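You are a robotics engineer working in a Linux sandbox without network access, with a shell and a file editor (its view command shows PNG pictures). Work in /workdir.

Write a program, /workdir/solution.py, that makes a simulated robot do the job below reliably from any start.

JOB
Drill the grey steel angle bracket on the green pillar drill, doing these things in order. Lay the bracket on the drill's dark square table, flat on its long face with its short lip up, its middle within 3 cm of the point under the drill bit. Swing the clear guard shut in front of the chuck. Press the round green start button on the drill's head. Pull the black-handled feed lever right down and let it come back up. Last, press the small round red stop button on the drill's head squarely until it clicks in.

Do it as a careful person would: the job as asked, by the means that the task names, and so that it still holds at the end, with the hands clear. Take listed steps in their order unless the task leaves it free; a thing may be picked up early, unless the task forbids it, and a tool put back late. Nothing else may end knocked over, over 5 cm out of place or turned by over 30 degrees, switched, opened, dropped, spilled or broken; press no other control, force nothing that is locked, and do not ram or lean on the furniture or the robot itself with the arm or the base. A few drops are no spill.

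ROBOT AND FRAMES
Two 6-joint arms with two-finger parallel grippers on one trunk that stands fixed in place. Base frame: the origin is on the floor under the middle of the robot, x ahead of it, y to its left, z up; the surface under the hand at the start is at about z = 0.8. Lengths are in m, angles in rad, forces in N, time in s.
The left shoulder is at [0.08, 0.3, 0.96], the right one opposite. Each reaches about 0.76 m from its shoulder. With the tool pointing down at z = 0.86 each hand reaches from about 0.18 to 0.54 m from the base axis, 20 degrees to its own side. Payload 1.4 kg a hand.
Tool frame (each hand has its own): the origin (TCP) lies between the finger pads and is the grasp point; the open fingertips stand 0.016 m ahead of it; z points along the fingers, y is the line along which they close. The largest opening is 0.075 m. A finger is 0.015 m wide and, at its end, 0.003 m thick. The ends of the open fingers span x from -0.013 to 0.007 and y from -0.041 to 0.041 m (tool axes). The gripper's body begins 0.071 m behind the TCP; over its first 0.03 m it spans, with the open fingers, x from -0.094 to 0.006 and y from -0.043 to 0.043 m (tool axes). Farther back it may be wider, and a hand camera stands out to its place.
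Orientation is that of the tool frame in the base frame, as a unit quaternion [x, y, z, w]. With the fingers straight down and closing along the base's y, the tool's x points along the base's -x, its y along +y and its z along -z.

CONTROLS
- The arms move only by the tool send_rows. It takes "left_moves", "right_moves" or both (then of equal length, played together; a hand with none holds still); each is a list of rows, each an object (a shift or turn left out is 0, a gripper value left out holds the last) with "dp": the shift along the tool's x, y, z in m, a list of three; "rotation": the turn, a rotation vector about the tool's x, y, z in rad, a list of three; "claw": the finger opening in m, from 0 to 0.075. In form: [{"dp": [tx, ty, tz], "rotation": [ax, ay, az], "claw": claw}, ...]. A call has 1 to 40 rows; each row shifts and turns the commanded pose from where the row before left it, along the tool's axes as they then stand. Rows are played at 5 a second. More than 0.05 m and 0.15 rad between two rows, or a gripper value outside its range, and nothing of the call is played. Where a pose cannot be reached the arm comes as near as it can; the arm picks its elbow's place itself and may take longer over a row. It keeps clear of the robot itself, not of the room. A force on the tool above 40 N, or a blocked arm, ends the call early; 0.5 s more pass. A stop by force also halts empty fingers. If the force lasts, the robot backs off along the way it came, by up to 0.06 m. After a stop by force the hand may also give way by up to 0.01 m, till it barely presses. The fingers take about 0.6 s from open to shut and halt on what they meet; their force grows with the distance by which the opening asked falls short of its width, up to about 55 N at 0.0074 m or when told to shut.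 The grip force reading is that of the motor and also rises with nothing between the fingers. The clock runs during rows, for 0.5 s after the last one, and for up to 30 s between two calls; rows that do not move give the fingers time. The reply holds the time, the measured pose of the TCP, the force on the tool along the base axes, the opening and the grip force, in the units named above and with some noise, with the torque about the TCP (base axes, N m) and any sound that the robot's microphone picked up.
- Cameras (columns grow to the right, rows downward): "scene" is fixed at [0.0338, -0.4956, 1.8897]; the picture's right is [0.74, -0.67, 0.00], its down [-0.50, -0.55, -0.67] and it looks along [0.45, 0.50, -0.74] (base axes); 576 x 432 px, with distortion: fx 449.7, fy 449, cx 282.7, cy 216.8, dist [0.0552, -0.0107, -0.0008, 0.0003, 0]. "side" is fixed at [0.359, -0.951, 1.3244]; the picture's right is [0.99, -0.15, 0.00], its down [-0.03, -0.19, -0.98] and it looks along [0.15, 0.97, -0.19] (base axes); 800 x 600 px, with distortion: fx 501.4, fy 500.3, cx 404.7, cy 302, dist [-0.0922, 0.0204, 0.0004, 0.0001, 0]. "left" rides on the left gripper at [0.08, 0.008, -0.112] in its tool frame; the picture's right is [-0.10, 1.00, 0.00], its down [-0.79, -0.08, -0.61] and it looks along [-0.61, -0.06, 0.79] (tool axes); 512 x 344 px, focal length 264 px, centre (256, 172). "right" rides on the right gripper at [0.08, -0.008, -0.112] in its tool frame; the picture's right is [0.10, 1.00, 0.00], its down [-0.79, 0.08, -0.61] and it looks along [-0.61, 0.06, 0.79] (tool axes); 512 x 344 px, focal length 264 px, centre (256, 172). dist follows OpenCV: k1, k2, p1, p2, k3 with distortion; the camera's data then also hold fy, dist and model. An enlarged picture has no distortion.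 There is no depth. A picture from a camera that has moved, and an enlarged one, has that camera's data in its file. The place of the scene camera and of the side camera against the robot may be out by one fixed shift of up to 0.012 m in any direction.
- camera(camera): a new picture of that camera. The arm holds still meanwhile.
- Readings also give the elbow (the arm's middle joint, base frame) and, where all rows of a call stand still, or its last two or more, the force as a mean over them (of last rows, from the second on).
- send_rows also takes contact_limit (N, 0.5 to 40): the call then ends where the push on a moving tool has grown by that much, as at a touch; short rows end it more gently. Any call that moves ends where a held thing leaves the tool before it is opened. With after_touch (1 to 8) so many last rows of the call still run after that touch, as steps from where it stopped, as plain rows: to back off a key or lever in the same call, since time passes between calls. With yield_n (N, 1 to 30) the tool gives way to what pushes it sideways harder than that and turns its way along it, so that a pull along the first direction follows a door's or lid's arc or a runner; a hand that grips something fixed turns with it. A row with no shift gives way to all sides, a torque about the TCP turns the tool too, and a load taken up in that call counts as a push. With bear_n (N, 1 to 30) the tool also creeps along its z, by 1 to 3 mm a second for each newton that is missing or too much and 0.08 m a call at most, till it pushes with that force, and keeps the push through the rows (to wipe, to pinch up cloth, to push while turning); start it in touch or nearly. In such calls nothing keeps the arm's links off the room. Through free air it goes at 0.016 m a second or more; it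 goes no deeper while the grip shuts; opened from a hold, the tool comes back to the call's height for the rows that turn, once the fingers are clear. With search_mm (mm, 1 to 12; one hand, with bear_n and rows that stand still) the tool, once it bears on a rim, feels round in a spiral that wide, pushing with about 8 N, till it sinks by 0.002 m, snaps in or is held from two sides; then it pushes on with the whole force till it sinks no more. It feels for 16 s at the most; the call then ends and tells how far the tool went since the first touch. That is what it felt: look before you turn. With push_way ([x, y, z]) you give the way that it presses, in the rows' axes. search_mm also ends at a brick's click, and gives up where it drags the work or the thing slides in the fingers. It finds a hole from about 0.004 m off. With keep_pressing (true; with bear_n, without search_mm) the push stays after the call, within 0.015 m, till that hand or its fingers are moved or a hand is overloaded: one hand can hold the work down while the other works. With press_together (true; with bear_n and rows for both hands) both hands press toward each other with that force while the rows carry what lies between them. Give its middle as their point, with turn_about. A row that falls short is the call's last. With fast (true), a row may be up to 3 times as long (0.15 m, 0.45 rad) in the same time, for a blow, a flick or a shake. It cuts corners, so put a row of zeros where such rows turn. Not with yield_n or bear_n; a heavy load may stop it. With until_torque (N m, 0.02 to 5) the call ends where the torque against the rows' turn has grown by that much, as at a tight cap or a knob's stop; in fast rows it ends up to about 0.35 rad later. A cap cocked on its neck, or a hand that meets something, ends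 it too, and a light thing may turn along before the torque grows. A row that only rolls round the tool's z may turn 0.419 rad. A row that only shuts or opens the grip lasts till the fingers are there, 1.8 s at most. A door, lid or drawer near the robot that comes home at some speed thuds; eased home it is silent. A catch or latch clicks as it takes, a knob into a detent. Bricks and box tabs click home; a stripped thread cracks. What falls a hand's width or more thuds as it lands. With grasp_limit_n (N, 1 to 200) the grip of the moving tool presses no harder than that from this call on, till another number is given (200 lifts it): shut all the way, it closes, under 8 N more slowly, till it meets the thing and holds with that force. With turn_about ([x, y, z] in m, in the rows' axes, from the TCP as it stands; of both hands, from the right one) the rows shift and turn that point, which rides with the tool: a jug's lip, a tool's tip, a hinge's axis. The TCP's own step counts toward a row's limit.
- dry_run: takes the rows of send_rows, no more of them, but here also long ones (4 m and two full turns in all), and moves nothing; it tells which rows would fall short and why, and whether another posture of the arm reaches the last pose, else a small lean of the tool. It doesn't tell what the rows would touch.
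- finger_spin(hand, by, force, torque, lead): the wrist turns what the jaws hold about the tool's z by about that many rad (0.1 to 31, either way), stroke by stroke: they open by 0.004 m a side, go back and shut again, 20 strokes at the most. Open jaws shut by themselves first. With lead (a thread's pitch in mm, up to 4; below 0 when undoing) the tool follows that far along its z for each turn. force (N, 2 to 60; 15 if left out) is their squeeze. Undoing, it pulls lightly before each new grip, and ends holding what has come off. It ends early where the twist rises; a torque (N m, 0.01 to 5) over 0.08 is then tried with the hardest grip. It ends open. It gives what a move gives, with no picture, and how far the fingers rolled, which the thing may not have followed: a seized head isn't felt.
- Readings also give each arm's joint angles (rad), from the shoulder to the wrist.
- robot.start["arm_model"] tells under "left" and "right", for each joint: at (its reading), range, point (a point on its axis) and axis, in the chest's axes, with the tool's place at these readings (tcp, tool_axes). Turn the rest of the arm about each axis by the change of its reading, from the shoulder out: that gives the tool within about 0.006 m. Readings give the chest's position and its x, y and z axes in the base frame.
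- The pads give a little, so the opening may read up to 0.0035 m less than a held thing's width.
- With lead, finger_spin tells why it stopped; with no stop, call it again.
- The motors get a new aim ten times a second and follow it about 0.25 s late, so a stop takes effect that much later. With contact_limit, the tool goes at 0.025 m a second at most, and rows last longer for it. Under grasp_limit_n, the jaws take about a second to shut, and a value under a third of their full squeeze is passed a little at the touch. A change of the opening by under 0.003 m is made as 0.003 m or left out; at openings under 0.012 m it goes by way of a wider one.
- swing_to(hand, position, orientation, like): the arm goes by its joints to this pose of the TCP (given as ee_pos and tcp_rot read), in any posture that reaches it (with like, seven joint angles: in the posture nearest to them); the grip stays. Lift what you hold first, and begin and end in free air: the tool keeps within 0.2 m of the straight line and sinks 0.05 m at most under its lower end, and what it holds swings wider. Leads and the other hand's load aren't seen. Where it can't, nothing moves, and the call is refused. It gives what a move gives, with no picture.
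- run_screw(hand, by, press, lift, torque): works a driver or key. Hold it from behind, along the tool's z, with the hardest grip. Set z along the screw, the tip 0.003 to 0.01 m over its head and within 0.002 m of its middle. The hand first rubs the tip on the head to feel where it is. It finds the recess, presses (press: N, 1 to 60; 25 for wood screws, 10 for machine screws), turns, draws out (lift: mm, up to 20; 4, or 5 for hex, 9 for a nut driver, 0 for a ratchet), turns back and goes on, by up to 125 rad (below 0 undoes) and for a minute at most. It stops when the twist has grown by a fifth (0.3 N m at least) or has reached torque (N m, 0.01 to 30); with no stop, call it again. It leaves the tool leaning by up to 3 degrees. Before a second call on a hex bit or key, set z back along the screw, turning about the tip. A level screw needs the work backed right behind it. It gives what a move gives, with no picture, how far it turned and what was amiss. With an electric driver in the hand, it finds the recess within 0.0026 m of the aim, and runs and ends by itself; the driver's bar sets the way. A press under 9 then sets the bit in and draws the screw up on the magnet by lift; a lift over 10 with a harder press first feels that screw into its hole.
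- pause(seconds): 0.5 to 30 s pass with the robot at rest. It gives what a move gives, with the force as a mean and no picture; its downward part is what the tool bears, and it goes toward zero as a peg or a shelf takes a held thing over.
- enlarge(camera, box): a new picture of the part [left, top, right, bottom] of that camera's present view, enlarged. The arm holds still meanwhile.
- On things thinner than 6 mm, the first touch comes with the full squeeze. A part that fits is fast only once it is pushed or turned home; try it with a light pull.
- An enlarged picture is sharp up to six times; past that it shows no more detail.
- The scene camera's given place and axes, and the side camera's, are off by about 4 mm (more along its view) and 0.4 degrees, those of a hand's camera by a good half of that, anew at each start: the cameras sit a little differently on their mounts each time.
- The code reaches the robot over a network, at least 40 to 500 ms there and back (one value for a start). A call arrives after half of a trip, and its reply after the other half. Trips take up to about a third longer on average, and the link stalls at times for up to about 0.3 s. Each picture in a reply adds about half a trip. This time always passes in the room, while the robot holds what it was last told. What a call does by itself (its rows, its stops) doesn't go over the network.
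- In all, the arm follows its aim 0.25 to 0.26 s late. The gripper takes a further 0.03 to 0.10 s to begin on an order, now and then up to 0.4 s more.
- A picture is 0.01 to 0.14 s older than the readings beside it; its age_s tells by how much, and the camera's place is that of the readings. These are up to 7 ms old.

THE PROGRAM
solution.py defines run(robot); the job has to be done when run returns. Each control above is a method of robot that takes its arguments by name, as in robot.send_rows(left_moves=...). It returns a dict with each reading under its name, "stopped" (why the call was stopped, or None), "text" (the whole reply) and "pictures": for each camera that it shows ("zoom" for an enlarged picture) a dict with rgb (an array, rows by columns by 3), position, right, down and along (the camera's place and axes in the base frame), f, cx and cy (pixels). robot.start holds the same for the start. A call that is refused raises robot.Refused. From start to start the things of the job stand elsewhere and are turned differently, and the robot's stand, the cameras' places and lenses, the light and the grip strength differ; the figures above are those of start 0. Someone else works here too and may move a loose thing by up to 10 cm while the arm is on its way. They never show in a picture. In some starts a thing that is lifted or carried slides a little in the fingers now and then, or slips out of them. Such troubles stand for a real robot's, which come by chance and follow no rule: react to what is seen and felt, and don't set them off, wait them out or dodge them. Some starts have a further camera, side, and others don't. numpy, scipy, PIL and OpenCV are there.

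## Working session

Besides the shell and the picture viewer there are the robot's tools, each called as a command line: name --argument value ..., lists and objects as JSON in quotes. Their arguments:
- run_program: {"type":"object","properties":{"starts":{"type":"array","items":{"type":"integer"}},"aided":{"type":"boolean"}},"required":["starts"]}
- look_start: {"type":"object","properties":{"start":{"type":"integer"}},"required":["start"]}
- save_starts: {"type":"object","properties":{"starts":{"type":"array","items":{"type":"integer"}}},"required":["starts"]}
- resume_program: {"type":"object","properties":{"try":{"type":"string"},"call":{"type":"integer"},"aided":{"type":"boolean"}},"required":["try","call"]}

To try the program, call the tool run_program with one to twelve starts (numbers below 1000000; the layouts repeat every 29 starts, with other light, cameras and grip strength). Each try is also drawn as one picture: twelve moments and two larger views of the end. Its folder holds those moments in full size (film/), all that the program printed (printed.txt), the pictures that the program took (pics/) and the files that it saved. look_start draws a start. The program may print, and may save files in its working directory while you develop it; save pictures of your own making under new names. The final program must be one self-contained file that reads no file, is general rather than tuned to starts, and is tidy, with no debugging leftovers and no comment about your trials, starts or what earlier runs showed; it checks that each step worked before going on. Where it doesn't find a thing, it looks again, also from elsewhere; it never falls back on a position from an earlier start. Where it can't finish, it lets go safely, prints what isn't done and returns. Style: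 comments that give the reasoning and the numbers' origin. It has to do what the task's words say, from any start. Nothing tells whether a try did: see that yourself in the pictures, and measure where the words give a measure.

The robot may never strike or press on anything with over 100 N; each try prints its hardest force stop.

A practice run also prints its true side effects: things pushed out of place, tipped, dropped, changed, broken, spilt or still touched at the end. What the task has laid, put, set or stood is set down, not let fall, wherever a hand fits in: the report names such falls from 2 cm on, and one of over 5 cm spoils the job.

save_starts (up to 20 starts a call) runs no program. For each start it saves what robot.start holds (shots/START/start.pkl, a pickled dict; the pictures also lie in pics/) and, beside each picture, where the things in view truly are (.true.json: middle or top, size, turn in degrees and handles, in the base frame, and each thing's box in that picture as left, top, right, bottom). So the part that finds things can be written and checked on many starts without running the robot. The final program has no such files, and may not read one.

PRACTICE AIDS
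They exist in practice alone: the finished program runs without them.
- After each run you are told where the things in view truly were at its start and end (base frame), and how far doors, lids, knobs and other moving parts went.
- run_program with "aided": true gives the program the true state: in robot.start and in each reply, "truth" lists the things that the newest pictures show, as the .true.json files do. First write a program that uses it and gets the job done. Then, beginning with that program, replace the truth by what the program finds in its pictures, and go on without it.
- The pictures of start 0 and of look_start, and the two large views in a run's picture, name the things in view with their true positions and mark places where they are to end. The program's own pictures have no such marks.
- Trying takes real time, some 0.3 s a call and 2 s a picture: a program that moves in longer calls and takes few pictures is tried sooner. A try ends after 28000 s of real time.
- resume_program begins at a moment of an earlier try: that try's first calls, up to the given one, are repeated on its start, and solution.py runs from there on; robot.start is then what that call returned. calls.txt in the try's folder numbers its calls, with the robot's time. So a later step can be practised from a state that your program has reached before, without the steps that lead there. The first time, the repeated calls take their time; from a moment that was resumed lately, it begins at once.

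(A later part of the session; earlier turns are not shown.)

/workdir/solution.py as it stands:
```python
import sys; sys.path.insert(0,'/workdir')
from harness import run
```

run_program --starts '[86,51010,115,2903,51004]' --aided true

```text
start 86: the program ran to its end; ended at 466 s after 295 calls; force stops 0; side effects: none; picture: runs/057_start86/film.png
truly, at the start (base frame, m): engine bracket middle [0.712, 0.03, 0.815], turned 90.0 degrees; drill table top [0.6, 0.2, 0.92], turned -90.0 degrees; chuck guard middle [0.583, 0.317, 1.076], turned to 90.0 degrees (shut 0.0, open 100.0); pillar drill start button middle [0.526, 0.228, 1.25], slid to -0.0 (shut 0.0, open 0.004); drill feed lever middle [0.541, 0.111, 1.305], turned to -0.0 degrees (shut 0.0, open 100.0); pillar drill stop button middle [0.526, 0.172, 1.25], slid to -0.0 (shut 0.0, open 0.004); wire wheel stop button middle [0.531, -0.465, 0.86], slid to -0.0 (shut 0.0, open 0.004); drill chuck middle [0.6, 0.2, 1.069], turned to 0.0 degrees (shut 0.0, open 360.0); wire brush wheel middle [0.62, -0.58, 0.96], turned to 0.0 degrees (shut 0.0, open 360.0); drill quill middle [0.6, 0.2, 1.143], slid to -0.0 (shut 0.0, open 0.08); hand tools drawer middle [0.553, 0.0, 0.659], slid to 0.0 (shut 0.0, open 0.359)
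truly, at the end (base frame, m): engine bracket middle [0.591, 0.198, 0.935], turned 89.0 degrees; drill table top [0.6, 0.2, 0.92], turned -90.0 degrees; chuck guard middle [0.564, 0.214, 1.076], turned to -0.0 degrees (shut 0.0, open 100.0); pillar drill start button middle [0.526, 0.228, 1.25], slid to -0.0 (shut 0.0, open 0.004); drill feed lever middle [0.541, 0.111, 1.305], turned to -0.0 degrees (shut 0.0, open 100.0); pillar drill stop button middle [0.526, 0.172, 1.25], slid to -0.0 (shut 0.0, open 0.004); wire wheel start button middle [0.531, -0.41, 0.86], slid to -0.0 (shut 0.0, open 0.004); wire wheel stop button middle [0.531, -0.465, 0.86], slid to -0.0 (shut 0.0, open 0.004); drill chuck middle [0.6, 0.2, 1.069], turned to 338475.8 degrees (shut 0.0, open 360.0); drill quill middle [0.6, 0.2, 1.143], slid to -0.0 (shut 0.0, open 0.08); wire brush wheel middle [0.62, -0.58, 0.96], turned to 0.0 degrees (shut 0.0, open 360.0)
truly, parts that move: chuck guard turns from 0 (shut) to 100 (open) degrees: 90 at the start, -0 to 90 on the way, -0 at the end; pillar drill start button slides from 0 (shut) to 4 (open) mm: -0 at the start, -0 to 4 on the way, -0 at the end; drill feed lever turns from 0 (shut) to 100 (open) degrees: -0 at the start, -0 to 80 on the way, -0 at the end; pillar drill stop button slides from 0 (shut) to 4 (open) mm: -0 at the start, -0 to 4 on the way, -0 at the end; wire wheel stop button slides from 0 (shut) to 4 (open) mm: -0 at the start, -0 to -0 on the way, -0 at the end; drill chuck turns from 0 (shut) to 360 (open) degrees: 0 at the start, 0 to 338476 on the way, 338476 at the end; wire brush wheel turns from 0 (shut) to 360 (open) degrees: 0 at the start, 0 to 0 on the way, 0 at the end; drill quill slides from 0 (shut) to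 80 (open) mm: -0 at the start, -0 to 64 on the way, -0 at the end
The bracket is drilled and the drill is stopped.
calls 296 t 466.2 cpu 35

start 51010: the program ran to its end; ended at 477 s after 301 calls; force stops 0; side effects: none; picture: runs/057_start51010/film.png
truly, at the start (base frame, m): engine bracket middle [0.712, 0.03, 0.815], turned 90.0 degrees; drill table top [0.6, 0.2, 0.92], turned -90.0 degrees; chuck guard middle [0.583, 0.317, 1.076], turned to 90.0 degrees (shut 0.0, open 100.0); pillar drill start button middle [0.526, 0.228, 1.25], slid to -0.0 (shut 0.0, open 0.004); drill feed lever middle [0.541, 0.111, 1.305], turned to -0.0 degrees (shut 0.0, open 100.0); pillar drill stop button middle [0.526, 0.172, 1.25], slid to -0.0 (shut 0.0, open 0.004); wire wheel stop button middle [0.531, -0.465, 0.86], slid to -0.0 (shut 0.0, open 0.004); drill chuck middle [0.6, 0.2, 1.069], turned to 0.0 degrees (shut 0.0, open 360.0); wire brush wheel middle [0.62, -0.58, 0.96], turned to 0.0 degrees (shut 0.0, open 360.0); drill quill middle [0.6, 0.2, 1.143], slid to -0.0 (shut 0.0, open 0.08); hand tools drawer middle [0.553, 0.0, 0.659], slid to 0.0 (shut 0.0, open 0.359)
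truly, at the end (base frame, m): engine bracket middle [0.592, 0.198, 0.935], turned 90.0 degrees; drill table top [0.6, 0.2, 0.92], turned -90.0 degrees; chuck guard middle [0.564, 0.214, 1.076], turned to 0.0 degrees (shut 0.0, open 100.0); pillar drill start button middle [0.526, 0.228, 1.25], slid to -0.0 (shut 0.0, open 0.004); drill feed lever middle [0.541, 0.111, 1.305], turned to -0.0 degrees (shut 0.0, open 100.0); pillar drill stop button middle [0.526, 0.172, 1.25], slid to -0.0 (shut 0.0, open 0.004); wire wheel start button middle [0.531, -0.41, 0.86], slid to -0.0 (shut 0.0, open 0.004); wire wheel stop button middle [0.531, -0.465, 0.86], slid to -0.0 (shut 0.0, open 0.004); drill chuck middle [0.6, 0.2, 1.069], turned to 354313.9 degrees (shut 0.0, open 360.0); drill quill middle [0.6, 0.2, 1.143], slid to -0.0 (shut 0.0, open 0.08); wire brush wheel middle [0.62, -0.58, 0.96], turned to 0.0 degrees (shut 0.0, open 360.0)
truly, parts that move: chuck guard turns from 0 (shut) to 100 (open) degrees: 90 at the start, 0 to 90 on the way, 0 at the end; pillar drill start button slides from 0 (shut) to 4 (open) mm: -0 at the start, -0 to 4 on the way, -0 at the end; drill feed lever turns from 0 (shut) to 100 (open) degrees: -0 at the start, -0 to 80 on the way, -0 at the end; pillar drill stop button slides from 0 (shut) to 4 (open) mm: -0 at the start, -0 to 4 on the way, -0 at the end; wire wheel stop button slides from 0 (shut) to 4 (open) mm: -0 at the start, -0 to -0 on the way, -0 at the end; drill chuck turns from 0 (shut) to 360 (open) degrees: 0 at the start, 0 to 354314 on the way, 354314 at the end; wire brush wheel turns from 0 (shut) to 360 (open) degrees: 0 at the start, 0 to 0 on the way, 0 at the end; drill quill slides from 0 (shut) to 80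 (open) mm: -0 at the start, -0 to 64 on the way, -0 at the end
The bracket is drilled and the drill is stopped.
calls 302 t 477.3 cpu 36

start 115: the program ran to its end; ended at 636 s after 421 calls; force stops 0; side effects: none; picture: runs/057_start115/film.png
truly, at the start (base frame, m): engine bracket middle [0.712, 0.03, 0.815], turned 90.0 degrees; drill table top [0.6, 0.2, 0.92], turned -90.0 degrees; chuck guard middle [0.583, 0.317, 1.076], turned to 90.0 degrees (shut 0.0, open 100.0); pillar drill start button middle [0.526, 0.228, 1.25], slid to -0.0 (shut 0.0, open 0.004); drill feed lever middle [0.541, 0.111, 1.305], turned to -0.0 degrees (shut 0.0, open 100.0); pillar drill stop button middle [0.526, 0.172, 1.25], slid to -0.0 (shut 0.0, open 0.004); wire wheel start button middle [0.531, -0.41, 0.86], slid to -0.0 (shut 0.0, open 0.004); wire wheel stop button middle [0.531, -0.465, 0.86], slid to -0.0 (shut 0.0, open 0.004); drill chuck middle [0.6, 0.2, 1.069], turned to 0.0 degrees (shut 0.0, open 360.0); wire brush wheel middle [0.62, -0.58, 0.96], turned to 0.0 degrees (shut 0.0, open 360.0); drill quill middle [0.6, 0.2, 1.143], slid to -0.0 (shut 0.0, open 0.08); hand tools drawer middle [0.553, 0.0, 0.659], slid to 0.0 (shut 0.0, open 0.359)
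truly, at the end (base frame, m): engine bracket middle [0.593, 0.2, 0.935], turned 90.0 degrees; drill table top [0.6, 0.2, 0.92], turned -90.0 degrees; chuck guard middle [0.564, 0.214, 1.076], turned to 0.0 degrees (shut 0.0, open 100.0); pillar drill start button middle [0.526, 0.228, 1.25], slid to -0.0 (shut 0.0, open 0.004); drill feed lever middle [0.541, 0.111, 1.305], turned to -0.0 degrees (shut 0.0, open 100.0); pillar drill stop button middle [0.526, 0.172, 1.25], slid to -0.0 (shut 0.0, open 0.004); wire wheel start button middle [0.531, -0.41, 0.86], slid to -0.0 (shut 0.0, open 0.004); drill quill middle [0.6, 0.2, 1.143], slid to -0.0 (shut 0.0, open 0.08); drill chuck middle [0.6, 0.2, 1.069], turned to 331874.9 degrees (shut 0.0, open 360.0); wire brush wheel middle [0.62, -0.58, 0.96], turned to 0.0 degrees (shut 0.0, open 360.0)
truly, parts that move: chuck guard turns from 0 (shut) to 100 (open) degrees: 90 at the start, 0 to 90 on the way, 0 at the end; pillar drill start button slides from 0 (shut) to 4 (open) mm: -0 at the start, -0 to 4 on the way, -0 at the end; drill feed lever turns from 0 (shut) to 100 (open) degrees: -0 at the start, -0 to 80 on the way, -0 at the end; pillar drill stop button slides from 0 (shut) to 4 (open) mm: -0 at the start, -0 to 4 on the way, -0 at the end; wire wheel start button slides from 0 (shut) to 4 (open) mm: -0 at the start, -0 to -0 on the way, -0 at the end; wire wheel stop button slides from 0 (shut) to 4 (open) mm: -0 at the start, -0 to -0 on the way, -0 at the end; drill chuck turns from 0 (shut) to 360 (open) degrees: 0 at the start, 0 to 331875 on the way, 331875 at the end; wire brush wheel turns from 0 (shut) to 360 (open) degrees: 0 at the start, 0 to 0 on the way, 0 at the end
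Trying again: the bracket did not slide
Trying again: the bracket did not slide
Trying again: the bracket did not slide
Trying again: the bracket lies where no hand can take or slide it
The bracket is drilled and the drill is stopped.
calls 422 t 635.6 cpu 55

start 2903: the program ran to its end; ended at 404 s after 233 calls; force stops 0; side effects: none; picture: runs/057_start2903/film.png
truly, at the start (base frame, m): engine bracket middle [0.754, -0.18, 0.815], turned 90.0 degrees; drill table top [0.65, 0.05, 0.92], turned -90.0 degrees; chuck guard middle [0.633, 0.167, 1.076], turned to 90.0 degrees (shut 0.0, open 100.0); pillar drill start button middle [0.576, 0.078, 1.25], slid to -0.0 (shut 0.0, open 0.004); drill feed lever middle [0.591, -0.039, 1.305], turned to -0.0 degrees (shut 0.0, open 100.0); pillar drill stop button middle [0.576, 0.022, 1.25], slid to -0.0 (shut 0.0, open 0.004); hand tools drawer middle [0.603, -0.15, 0.659], slid to 0.0 (shut 0.0, open 0.359); drill chuck middle [0.65, 0.05, 1.069], turned to 0.0 degrees (shut 0.0, open 360.0); pressed parts bin middle [0.67, 0.62, 0.84], turned -90.0 degrees; drill quill middle [0.65, 0.05, 1.143], slid to -0.0 (shut 0.0, open 0.08)
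truly, at the end (base frame, m): engine bracket middle [0.643, 0.053, 0.935], turned 91.0 degrees; drill table top [0.65, 0.05, 0.92], turned -90.0 degrees; chuck guard middle [0.614, 0.064, 1.076], turned to 0.0 degrees (shut 0.0, open 100.0); pillar drill start button middle [0.576, 0.078, 1.25], slid to -0.0 (shut 0.0, open 0.004); drill feed lever middle [0.591, -0.039, 1.305], turned to -0.0 degrees (shut 0.0, open 100.0); pillar drill stop button middle [0.576, 0.022, 1.25], slid to -0.0 (shut 0.0, open 0.004); wire wheel start button middle [0.581, -0.56, 0.86], slid to -0.0 (shut 0.0, open 0.004); wire wheel stop button middle [0.581, -0.615, 0.86], slid to -0.0 (shut 0.0, open 0.004)
truly, parts that move: chuck guard turns from 0 (shut) to 100 (open) degrees: 90 at the start, 0 to 90 on the way, 0 at the end; pillar drill start button slides from 0 (shut) to 4 (open) mm: -0 at the start, -0 to 4 on the way, -0 at the end; drill feed lever turns from 0 (shut) to 100 (open) degrees: -0 at the start, -0 to 80.1 on the way, -0 at the end; pillar drill stop button slides from 0 (shut) to 4 (open) mm: -0 at the start, -0 to 4 on the way, -0 at the end; hand tools drawer slides from 0 (shut) to 359 (open) mm: 0 at the start, 0 to 0 on the way, 0 at the end; drill chuck turns from 0 (shut) to 360 (open) degrees: 0 at the start, 0 to 365558 on the way, 365558 at the end; drill quill slides from 0 (shut) to 80 (open) mm: -0 at the start, -0 to 64 on the way, -0 at the end; wire wheel start button slides from 0 (shut) to 4 (open) mm: -0 at the start, -0 to -0 on the way, -0 at the end
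The bracket is drilled and the drill is stopped.
calls 234 t 404.1 cpu 25

start 51004: the program ran to its end; ended at 432 s after 258 calls; force stops 0; side effects: none; picture: runs/057_start51004/film.png
truly, at the start (base frame, m): engine bracket middle [0.748, -0.179, 0.815], turned 90.0 degrees; drill table top [0.65, 0.05, 0.92], turned -90.0 degrees; chuck guard middle [0.633, 0.167, 1.076], turned to 90.0 degrees (shut 0.0, open 100.0); pillar drill start button middle [0.576, 0.078, 1.25], slid to -0.0 (shut 0.0, open 0.004); drill feed lever middle [0.591, -0.039, 1.305], turned to -0.0 degrees (shut 0.0, open 100.0); pillar drill stop button middle [0.576, 0.022, 1.25], slid to -0.0 (shut 0.0, open 0.004); wire wheel start button middle [0.581, -0.56, 0.86], slid to -0.0 (shut 0.0, open 0.004); hand tools drawer middle [0.603, -0.15, 0.659], slid to 0.0 (shut 0.0, open 0.359); drill chuck middle [0.65, 0.05, 1.069], turned to 0.0 degrees (shut 0.0, open 360.0); pressed parts bin middle [0.67, 0.62, 0.84], turned -90.0 degrees; drill quill middle [0.65, 0.05, 1.143], slid to -0.0 (shut 0.0, open 0.08)
truly, at the end (base frame, m): engine bracket middle [0.644, 0.05, 0.935], turned 90.0 degrees; drill table top [0.65, 0.05, 0.92], turned -90.0 degrees; chuck guard middle [0.614, 0.064, 1.076], turned to -0.0 degrees (shut 0.0, open 100.0); pillar drill start button middle [0.576, 0.078, 1.25], slid to -0.0 (shut 0.0, open 0.004); drill feed lever middle [0.591, -0.039, 1.305], turned to -0.0 degrees (shut 0.0, open 100.0); pillar drill stop button middle [0.576, 0.022, 1.25], slid to -0.0 (shut 0.0, open 0.004); wire wheel start button middle [0.581, -0.56, 0.86], slid to -0.0 (shut 0.0, open 0.004)
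truly, parts that move: chuck guard turns from 0 (shut) to 100 (open) degrees: 90 at the start, -0 to 90 on the way, -0 at the end; pillar drill start button slides from 0 (shut) to 4 (open) mm: -0 at the start, -0 to 4 on the way, -0 at the end; drill feed lever turns from 0 (shut) to 100 (open) degrees: -0 at the start, -0 to 80.1 on the way, -0 at the end; pillar drill stop button slides from 0 (shut) to 4 (open) mm: -0 at the start, -0 to 4 on the way, -0 at the end; wire wheel start button slides from 0 (shut) to 4 (open) mm: -0 at the start, -0 to -0 on the way, -0 at the end; hand tools drawer slides from 0 (shut) to 359 (open) mm: 0 at the start, 0 to 0 on the way, 0 at the end; drill chuck turns from 0 (shut) to 360 (open) degrees: 0 at the start, 0 to 365786 on the way, 365786 at the end; drill quill slides from 0 (shut) to 80 (open) mm: -0 at the start, -0 to 64.1 on the way, -0 at the end
The bracket is drilled and the drill is stopped.
calls 259 t 431.6 cpu 28
```

```bash
cd /workdir; for s in 86 51010 115 2903 51004; do echo == $s; grep -E "drag|push (r|l)[a-z]+ at|carry|PRINT|!|calls" runs/057_start$s/dev.txt | grep -v "heard: click" | cut -c1-150; done
```

```text
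== 86
#11 t32 drag right 7cm to (0.105 -0.240 -0.120 y0)
#44 t74 drag right 7cm to (0.094 -0.309 -0.120 y-1)
#74 t116 push right at [ 0.034 -0.02 ] 7cm to (0.048 -0.283 -0.120 y-38) p50 r90
#100 t156 push right at [0.034 0.021] 7cm to (-0.023 -0.273 -0.120 y-5) p44 r90
#129 t204 carry ('left', 0, 50, 0) (-0.068 0.000 0.000 y20)
#155 t239 carry ('left', 0, 74, 0) (-0.010 0.000 0.000 y0)
PRINT The bracket is drilled and the drill is stopped.
calls 296 t 466.2 cpu 35
== 51010
#11 t31 drag right 7cm to (0.105 -0.240 -0.120 y0)
#42 t73 drag right 7cm to (0.095 -0.305 -0.120 y-1)
#76 t119 push right at [ 0.034 -0.02 ] 7cm to (0.048 -0.273 -0.120 y-37) p50 r90
#103 t160 push right at [0.034 0.021] 7cm to (-0.028 -0.276 -0.120 y4) p44 r90
#132 t208 carry ('left', 0, 50, 0) (-0.068 0.000 0.000 y20)
#158 t245 carry ('left', 0, 74, 0) (-0.010 0.000 0.000 y0)
PRINT The bracket is drilled and the drill is stopped.
calls 302 t 477.3 cpu 36
== 115
#11 t31 drag right 7cm to (0.105 -0.239 -0.120 y-0)
PRINT Trying again: the bracket did not slide
#49 t82 drag right 7cm to (0.103 -0.241 -0.120 y0)
#77 t121 drag right 7cm to (0.093 -0.309 -0.120 y-0)
PRINT Trying again: the bracket did not slide
#117 t176 drag right 7cm to (0.096 -0.311 -0.120 y-1)
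PRINT Trying again: the bracket did not slide
PRINT Trying again: the bracket lies where no hand can take or slide it
#160 t237 drag right 7cm to (0.093 -0.313 -0.120 y-0)
#195 t282 push right at [ 0.034 -0.02 ] 7cm to (0.043 -0.284 -0.120 y-38) p50 r90
#221 t321 push right at [0.034 0.021] 7cm to (-0.032 -0.283 -0.120 y0) p44 r90
#251 t370 carry ('left', 0, 50, 0) (-0.068 0.000 0.000 y20)
#280 t409 carry ('left', 0, 74, 0) (-0.010 0.000 0.000 y0)
PRINT The bracket is drilled and the drill is stopped.
calls 422 t 635.6 cpu 55
== 2903
#11 t30 drag right 7cm to (0.077 -0.296 -0.120 y-0)
#41 t76 push right at [0.034 0.021] 7cm to (0.018 -0.299 -0.120 y11) p50 r90
#66 t118 carry ('right', 0, 50, 0) (-0.068 0.000 0.000 y20)
#96 t165 carry ('right', 0, 74, 0) (-0.010 0.000 0.000 y0)
PRINT The bracket is drilled and the drill is stopped.
calls 234 t 404.1 cpu 25
== 51004
#11 t32 push right at [ 0.034 -0.02 ] 7cm to (0.045 -0.206 -0.120 y-34) p50 r90
#37 t75 push right at [0.034 0.021] 7cm to (-0.026 -0.208 -0.120 y-1) p44 r45
#62 t111 push right at [0.034 0.021] 7cm to (-0.095 -0.193 -0.120 y2) p44 r0
#90 t150 push right at [0.034 0.021] 7cm to (-0.156 -0.189 -0.120 y18) p44 r0
#115 t184 carry ('right', 0, 74, 0) (-0.010 0.000 0.000 y0)
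PRINT The bracket is drilled and the drill is stopped.
calls 259 t 431.6 cpu 28
```

```bash
cd /workdir && sed -n 1,75p runs/057_start115/dev.txt | grep -vE "gauge|find_b" | cut -c1-175; echo; for s in 86 51010 2903; do echo == $s; awk '/drag/{p=1} /push r/{p=0} p' runs/057_start$s/dev.txt | grep -E "drag|place|lag|spot|creep"| cut -c1-175; done
```

```text
#6 t16 finish 
   spot True [0.95, 0.94, 0.94] (0.112 -0.170 -0.120 y-0) true (0.112 -0.170 -0.120 y0 t0)
   spot True [0.98, 0.73] (0.113 -0.171 -0.119 y-0) true (0.112 -0.170 -0.120 y0 t0)
#11 t31 drag right 7cm to (0.105 -0.239 -0.120 y-0)
   place [0.97] (0.112 -0.171 -0.119 y-0) true (0.112 -0.170 -0.120 y0 t0) corner [-44.4 -52.4  58.9] elb 1.28
   place [1.0] (0.112 -0.171 -0.119 y-0) true (0.112 -0.170 -0.120 y0 t0) corner [ -3.8 -28.5  19.7] elb 0.83
   place [1.0] (0.112 -0.171 -0.119 y-0) true (0.112 -0.170 -0.120 y0 t0) corner [ -0.2 -32.1   8.6] elb 0.81
   place [1.0] (0.112 -0.171 -0.119 y-0) true (0.112 -0.170 -0.120 y0 t0) corner [ -0.2 -32.2   8.4] elb 0.81
   place [0.98] (0.112 -0.171 -0.119 y-0) true (0.112 -0.170 -0.120 y0 t0) corner [ -0.4 -32.5   8.3] elb 0.81
    lag 1,-1,1 3,-3,1 6,-16,-7 5,-9,-7 3,-3,-7 2,1,-7 0,5,-7 -1,8,-7 -1,11,-8
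   spot True [0.96, 0.94, 0.92] (0.110 -0.172 -0.120 y0) true (0.112 -0.171 -0.120 y0 t0)
PRINT Trying again: the bracket did not slide
#43 t72 recover 
   spot True [1.0, 0.86] (0.110 -0.172 -0.120 y0) true (0.112 -0.171 -0.120 y0 t0)
   spot True [0.99, 0.74] (0.111 -0.172 -0.119 y-0) true (0.112 -0.171 -0.120 y0 t0)
#49 t82 drag right 7cm to (0.103 -0.241 -0.120 y0)
   place [0.97] (0.110 -0.172 -0.119 y-0) true (0.112 -0.171 -0.120 y0 t0) corner [-44.3 -53.5  53.6] elb 1.28
   place [1.0] (0.110 -0.172 -0.119 y0) true (0.112 -0.171 -0.120 y0 t0) corner [ -4.3 -28.2  20.1] elb 0.84
   place [0.98] (0.110 -0.172 -0.119 y0) true (0.112 -0.171 -0.120 y0 t0) corner [ -0.6 -31.5   9.1] elb 0.80
    lag 1,1,0 3,-1,0 4,3,0 6,-1,-1 5,-1,-1 6,1,-1 6,0,-1 6,-1,-1 6,0,-1
   spot True [0.98, 0.75] (0.107 -0.241 -0.119 y-0) true (0.113 -0.239 -0.120 y0 t0)
   spot True [0.99, 0.85] (0.109 -0.240 -0.119 y-1) true (0.113 -0.239 -0.120 y0 t0)
#77 t121 drag right 7cm to (0.093 -0.309 -0.120 y-0)
   place [0.96] (0.109 -0.240 -0.119 y-1) true (0.113 -0.239 -0.120 y0 t0) corner [-49.2 -44.2  55.7] elb 1.47
   place [1.0] (0.109 -0.240 -0.119 y-1) true (0.113 -0.239 -0.120 y0 t0) corner [ -1.  -31.3  20.4] elb 1.10
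   place [1.0] (0.109 -0.240 -0.119 y-1) true (0.113 -0.239 -0.120 y0 t0) corner [  1.  -31.8  11.1] elb 1.10
   place [1.0] (0.109 -0.240 -0.119 y-1) true (0.113 -0.239 -0.120 y0 t0) corner [ -0.4 -32.8   8.2] elb 1.10
   place [0.98] (0.109 -0.240 -0.119 y-1) true (0.113 -0.239 -0.120 y0 t0) corner [ -0.4 -32.9   8.2] elb 1.10
    lag 0,-2,1 2,-4,1 3,-15,-7 4,-9,-7 3,-3,-7 1,1,-7 1,5,-7 0,8,-7 -1,10,-7
   spot True [0.88, 0.88, 0.88] (0.109 -0.241 -0.120 y-1) true (0.113 -0.240 -0.120 y0 t0)
PRINT Trying again: the bracket did not slide
#111 t165 recover 
   spot True [0.98, 0.84] (0.109 -0.242 -0.119 y-1) true (0.113 -0.240 -0.120 y0 t0)
   spot True [0.99, 0.84] (0.109 -0.245 -0.120 y-1) true (0.113 -0.240 -0.120 y0 t0)
#117 t176 drag right 7cm to (0.096 -0.311 -0.120 y-1)
   place [0.98] (0.109 -0.245 -0.120 y-1) true (0.113 -0.240 -0.120 y0 t0) corner [-46.7 -41.6  55.6] elb 1.45
   place [0.98] (0.109 -0.245 -0.120 y-1) true (0.113 -0.240 -0.120 y0 t0) corner [ -2.2 -32.5  20. ] elb 1.12
   place [1.0] (0.109 -0.245 -0.120 y-1) true (0.113 -0.240 -0.120 y0 t0) corner [ -0.4 -32.3   9. ] elb 1.09
   place [0.98] (0.109 -0.245 -0.120 y-1) true (0.113 -0.240 -0.120 y0 t0) corner [  0.8 -32.    9.7] elb 1.09
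   place [0.98] (0.109 -0.245 -0.120 y-1) true (0.113 -0.240 -0.120 y0 t0) corner [  0.5 -32.5   9.1] elb 1.09
    lag -1,-1,1 2,-4,1 4,-16,-4 3,-10,-7 2,-4,-7 1,1,-7 0,5,-7 -1,8,-7 -1,9,-7
   spot True [0.94, 0.94, 0.92] (0.105 -0.243 -0.120 y-0) true (0.113 -0.240 -0.120 y0 t0)
PRINT Trying again: the bracket did not slide
#150 t219 recover 
   spot True [0.88, 0.82, 0.76] (0.203 -0.226 -0.120 y-0) true (0.113 -0.240 -0.120 y0 t0)
PRINT Trying again: the bracket lies where no hand can take or slide it
#154 t226 recover 
   spot True [0.99, 0.99, 0.99] (0.106 -0.244 -0.119 y-0) true (0.113 -0.240 -0.120 y0 t0)
   spot True [0.98, 0.87] (0.107 -0.245 -0.120 y-0) true (0.113 -0.240 -0.120 y0 t0)
#160 t237 drag right 7cm to (0.093 -0.313 -0.120 y-0)
   place [0.98] (0.107 -0.245 -0.120 y0) true (0.113 -0.240 -0.120 y0 t0) corner [-48.7 -42.3  54.8] elb 1.47

== 86
#11 t32 drag right 7cm to (0.105 -0.240 -0.120 y0)
   place [0.97] (0.112 -0.170 -0.119 y-0) true (0.112 -0.170 -0.120 y0 t0) corner [-44.7 -54.1  56. ] elb 1.28
   place [1.0] (0.112 -0.170 -0.119 y-0) true (0.112 -0.170 -0.120 y0 t0) corner [ -3.2 -29.5  19. ] elb 0.83
   place [1.0] (0.112 -0.170 -0.119 y-0) true (0.112 -0.170 -0.120 y0 t0) corner [ -2.  -29.2   8.6] elb 0.80
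   place [1.0] (0.112 -0.170 -0.119 y-0) true (0.112 -0.170 -0.120 y0 t0) corner [ -0.8 -30.5   8.3] elb 0.79
    lag -1,-1,0 0,1,-1 3,-3,0 3,-1,-1 4,-4,-1 4,-3,-1 4,-3,-1 3,-3,-1 4,-2,-1
   spot True [1.0, 0.95] (0.108 -0.241 -0.120 y-1) true (0.111 -0.239 -0.120 y-2 t0)
   spot True [0.96, 0.92] (0.108 -0.241 -0.119 y-2) true (0.111 -0.239 -0.120 y-2 t0)
#44 t74 drag right 7cm to (0.094 -0.309 -0.120 y-1)
   place [0.97] (0.108 -0.241 -0.119 y-2) true (0.111 -0.239 -0.120 y-2 t0) corner [-48.4 -45.7  57.5] elb 1.47
   place [1.0] (0.108 -0.241 -0.119 y-2) true (0.111 -0.239 -0.120 y-2 t0) corner [ -2.2 -31.3  18.8] elb 1.12
   place [1.0] (0.108 -0.241 -0.119 y-2) true (0.111 -0.239 -0.120 y-2 t0) corner [  0.1 -31.6   9.5] elb 1.11
    lag 0,-1,0 1,0,-1 4,2,0 5,-1,-1 5,-1,-1 6,-1,-1 5,-2,-1 4,-1,-1 4,-1,-1
   spot True [0.98, 0.88] (0.099 -0.309 -0.120 y-4) true (0.102 -0.306 -0.120 y-4 t0)
   spot True [0.99, 0.92] (0.098 -0.306 -0.120 y-4) true (0.102 -0.306 -0.120 y-4 t0)
== 51010
#11 t31 drag right 7cm to (0.105 -0.240 -0.120 y0)
   place [0.97] (0.114 -0.167 -0.119 y-0) true (0.112 -0.170 -0.120 y0 t0) corner [-44.1 -57.2  56.1] elb 1.29
   place [1.0] (0.114 -0.167 -0.119 y-0) true (0.112 -0.170 -0.120 y0 t0) corner [ -3.3 -30.9  19.8] elb 0.85
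   place [1.0] (0.114 -0.167 -0.119 y-0) true (0.112 -0.170 -0.120 y0 t0) corner [ -1.3 -29.8  11. ] elb 0.80
   place [1.0] (0.114 -0.167 -0.119 y-0) true (0.112 -0.170 -0.120 y0 t0) corner [  0.2 -29.2  10.5] elb 0.80
    lag -1,1,-2 1,1,-2 3,5,-2 4,1,-2 5,3,-3 5,1,-3 5,4,-2 5,0,-3 5,0,-3
   spot True [1.0, 0.95] (0.108 -0.236 -0.119 y-1) true (0.111 -0.235 -0.120 y-1 t0)
   spot True [1.0, 0.87] (0.111 -0.236 -0.119 y-2) true (0.111 -0.235 -0.120 y-1 t0)
#42 t73 drag right 7cm to (0.095 -0.305 -0.120 y-1)
   place [0.98] (0.111 -0.236 -0.119 y-2) true (0.111 -0.235 -0.120 y-1 t0) corner [-48.  -45.9  57.9] elb 1.47
   place [1.0] (0.111 -0.236 -0.119 y-2) true (0.111 -0.235 -0.120 y-1 t0) corner [ -2.3 -32.3  21.4] elb 1.13
   place [1.0] (0.111 -0.236 -0.119 y-2) true (0.111 -0.235 -0.120 y-1 t0) corner [ -0.5 -31.7  10.8] elb 1.10
   place [1.0] (0.111 -0.236 -0.119 y-2) true (0.111 -0.235 -0.120 y-1 t0) corner [ -0.3 -31.6  10.7] elb 1.10
   place [1.0] (0.111 -0.236 -0.119 y-2) true (0.111 -0.235 -0.120 y-1 t0) corner [  0.6 -31.3   9.6] elb 1.09
    lag 0,-1,-2 2,-3,-2 3,3,-2 3,1,-2 3,1,-2 4,2,-2 5,1,-3 6,1,-3 5,0,-3
   spot True [0.97, 0.88] (0.099 -0.299 -0.119 y-3) true (0.102 -0.296 -0.120 y-3 t0)
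   spot True [0.99, 0.86] (0.099 -0.296 -0.120 y-3) true (0.102 -0.296 -0.120 y-3 t0)
== 2903
#11 t30 drag right 7cm to (0.077 -0.296 -0.120 y-0)
   place [0.99] (0.104 -0.234 -0.119 y-1) true (0.104 -0.230 -0.120 y0 t0) corner [-48.1 -40.1  54. ] elb 1.52
   place [1.0] (0.104 -0.234 -0.119 y-1) true (0.104 -0.230 -0.120 y0 t0) corner [ -0.2 -27.9  20.8] elb 1.20
   place [1.0] (0.104 -0.234 -0.119 y-1) true (0.104 -0.230 -0.120 y0 t0) corner [  0.4 -30.4   8.6] elb 1.21
    lag -1,0,-1 1,-1,-1 3,-2,-2 2,-3,-2 3,-3,-2 3,-3,-2 3,-3,-2 3,-1,-2 3,-3,-2
   spot True [0.97, 0.89] (0.081 -0.294 -0.120 y-7) true (0.082 -0.294 -0.120 y-7 t0)
   spot True [1.0, 0.82] (0.079 -0.295 -0.120 y-7) true (0.082 -0.294 -0.120 y-7 t0)
```

```bash
cd /workdir && ls && cat build.sh && wc -l parts/* && cat parts/0_doc.txt
```

```text
__pycache__
build.sh
bv.pkl
cal1.py
cal2.py
cl.py
cq.py
dev.py
e45.py
e46.py
e47.py
e48.py
e49.py
e50.py
ed.py
fing.py
fit0.py
harness.py
herr.py
hv.pkl
keep
kin.py
lagdata.pkl
lg.sh
lib.py
meas.py
mont.py
mvs.py
par.pkl
parts
pics
pm.py
rp.py
rs.py
runs
shots
show.py
solution.py
start0
stiff.py
summ.py
t.py
t1.py
t10.py
t11.py
t12.py
t13.py
t14.py
t15.py
t16.py
t17.py
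t18.py
t19.py
t2.py
t20.pkl
t20.py
t21.py
t22.py
t23.py
t24.py
t25.py
t26.py
t3.py
t4.py
t5.py
t6.py
t7.py
t8.py
t9.py
v
vp.py
vs.py
#!/bin/sh
cd /workdir
if [ "$1" = dev ]; then printf "import sys; sys.path.insert(0,'/workdir')\nfrom harness import run\n" > solution.py
else cat parts/0_doc.txt parts/[a-g]_*.py > solution.py; python3 -c "import solution" && wc -l solution.py; fi
    7 parts/0_doc.txt
   78 parts/a_geom.py
  147 parts/b_shapes.py
  104 parts/c_view.py
   62 parts/d_kin.py
  174 parts/e_belief.py
  234 parts/f_arm.py
  839 parts/g_job.py
 1645 total
"""Drill the angle bracket on the pillar drill.

The program carries a model of the drill and of the bracket and fits their edges in its pictures.
That tells where the things stand, and also where the hands truly are. It then lays the bracket
under the bit, shuts the guard, starts the drill, pulls the feed lever and stops the drill,
and checks each step by sight, sound or feel before it goes on.
"""
```

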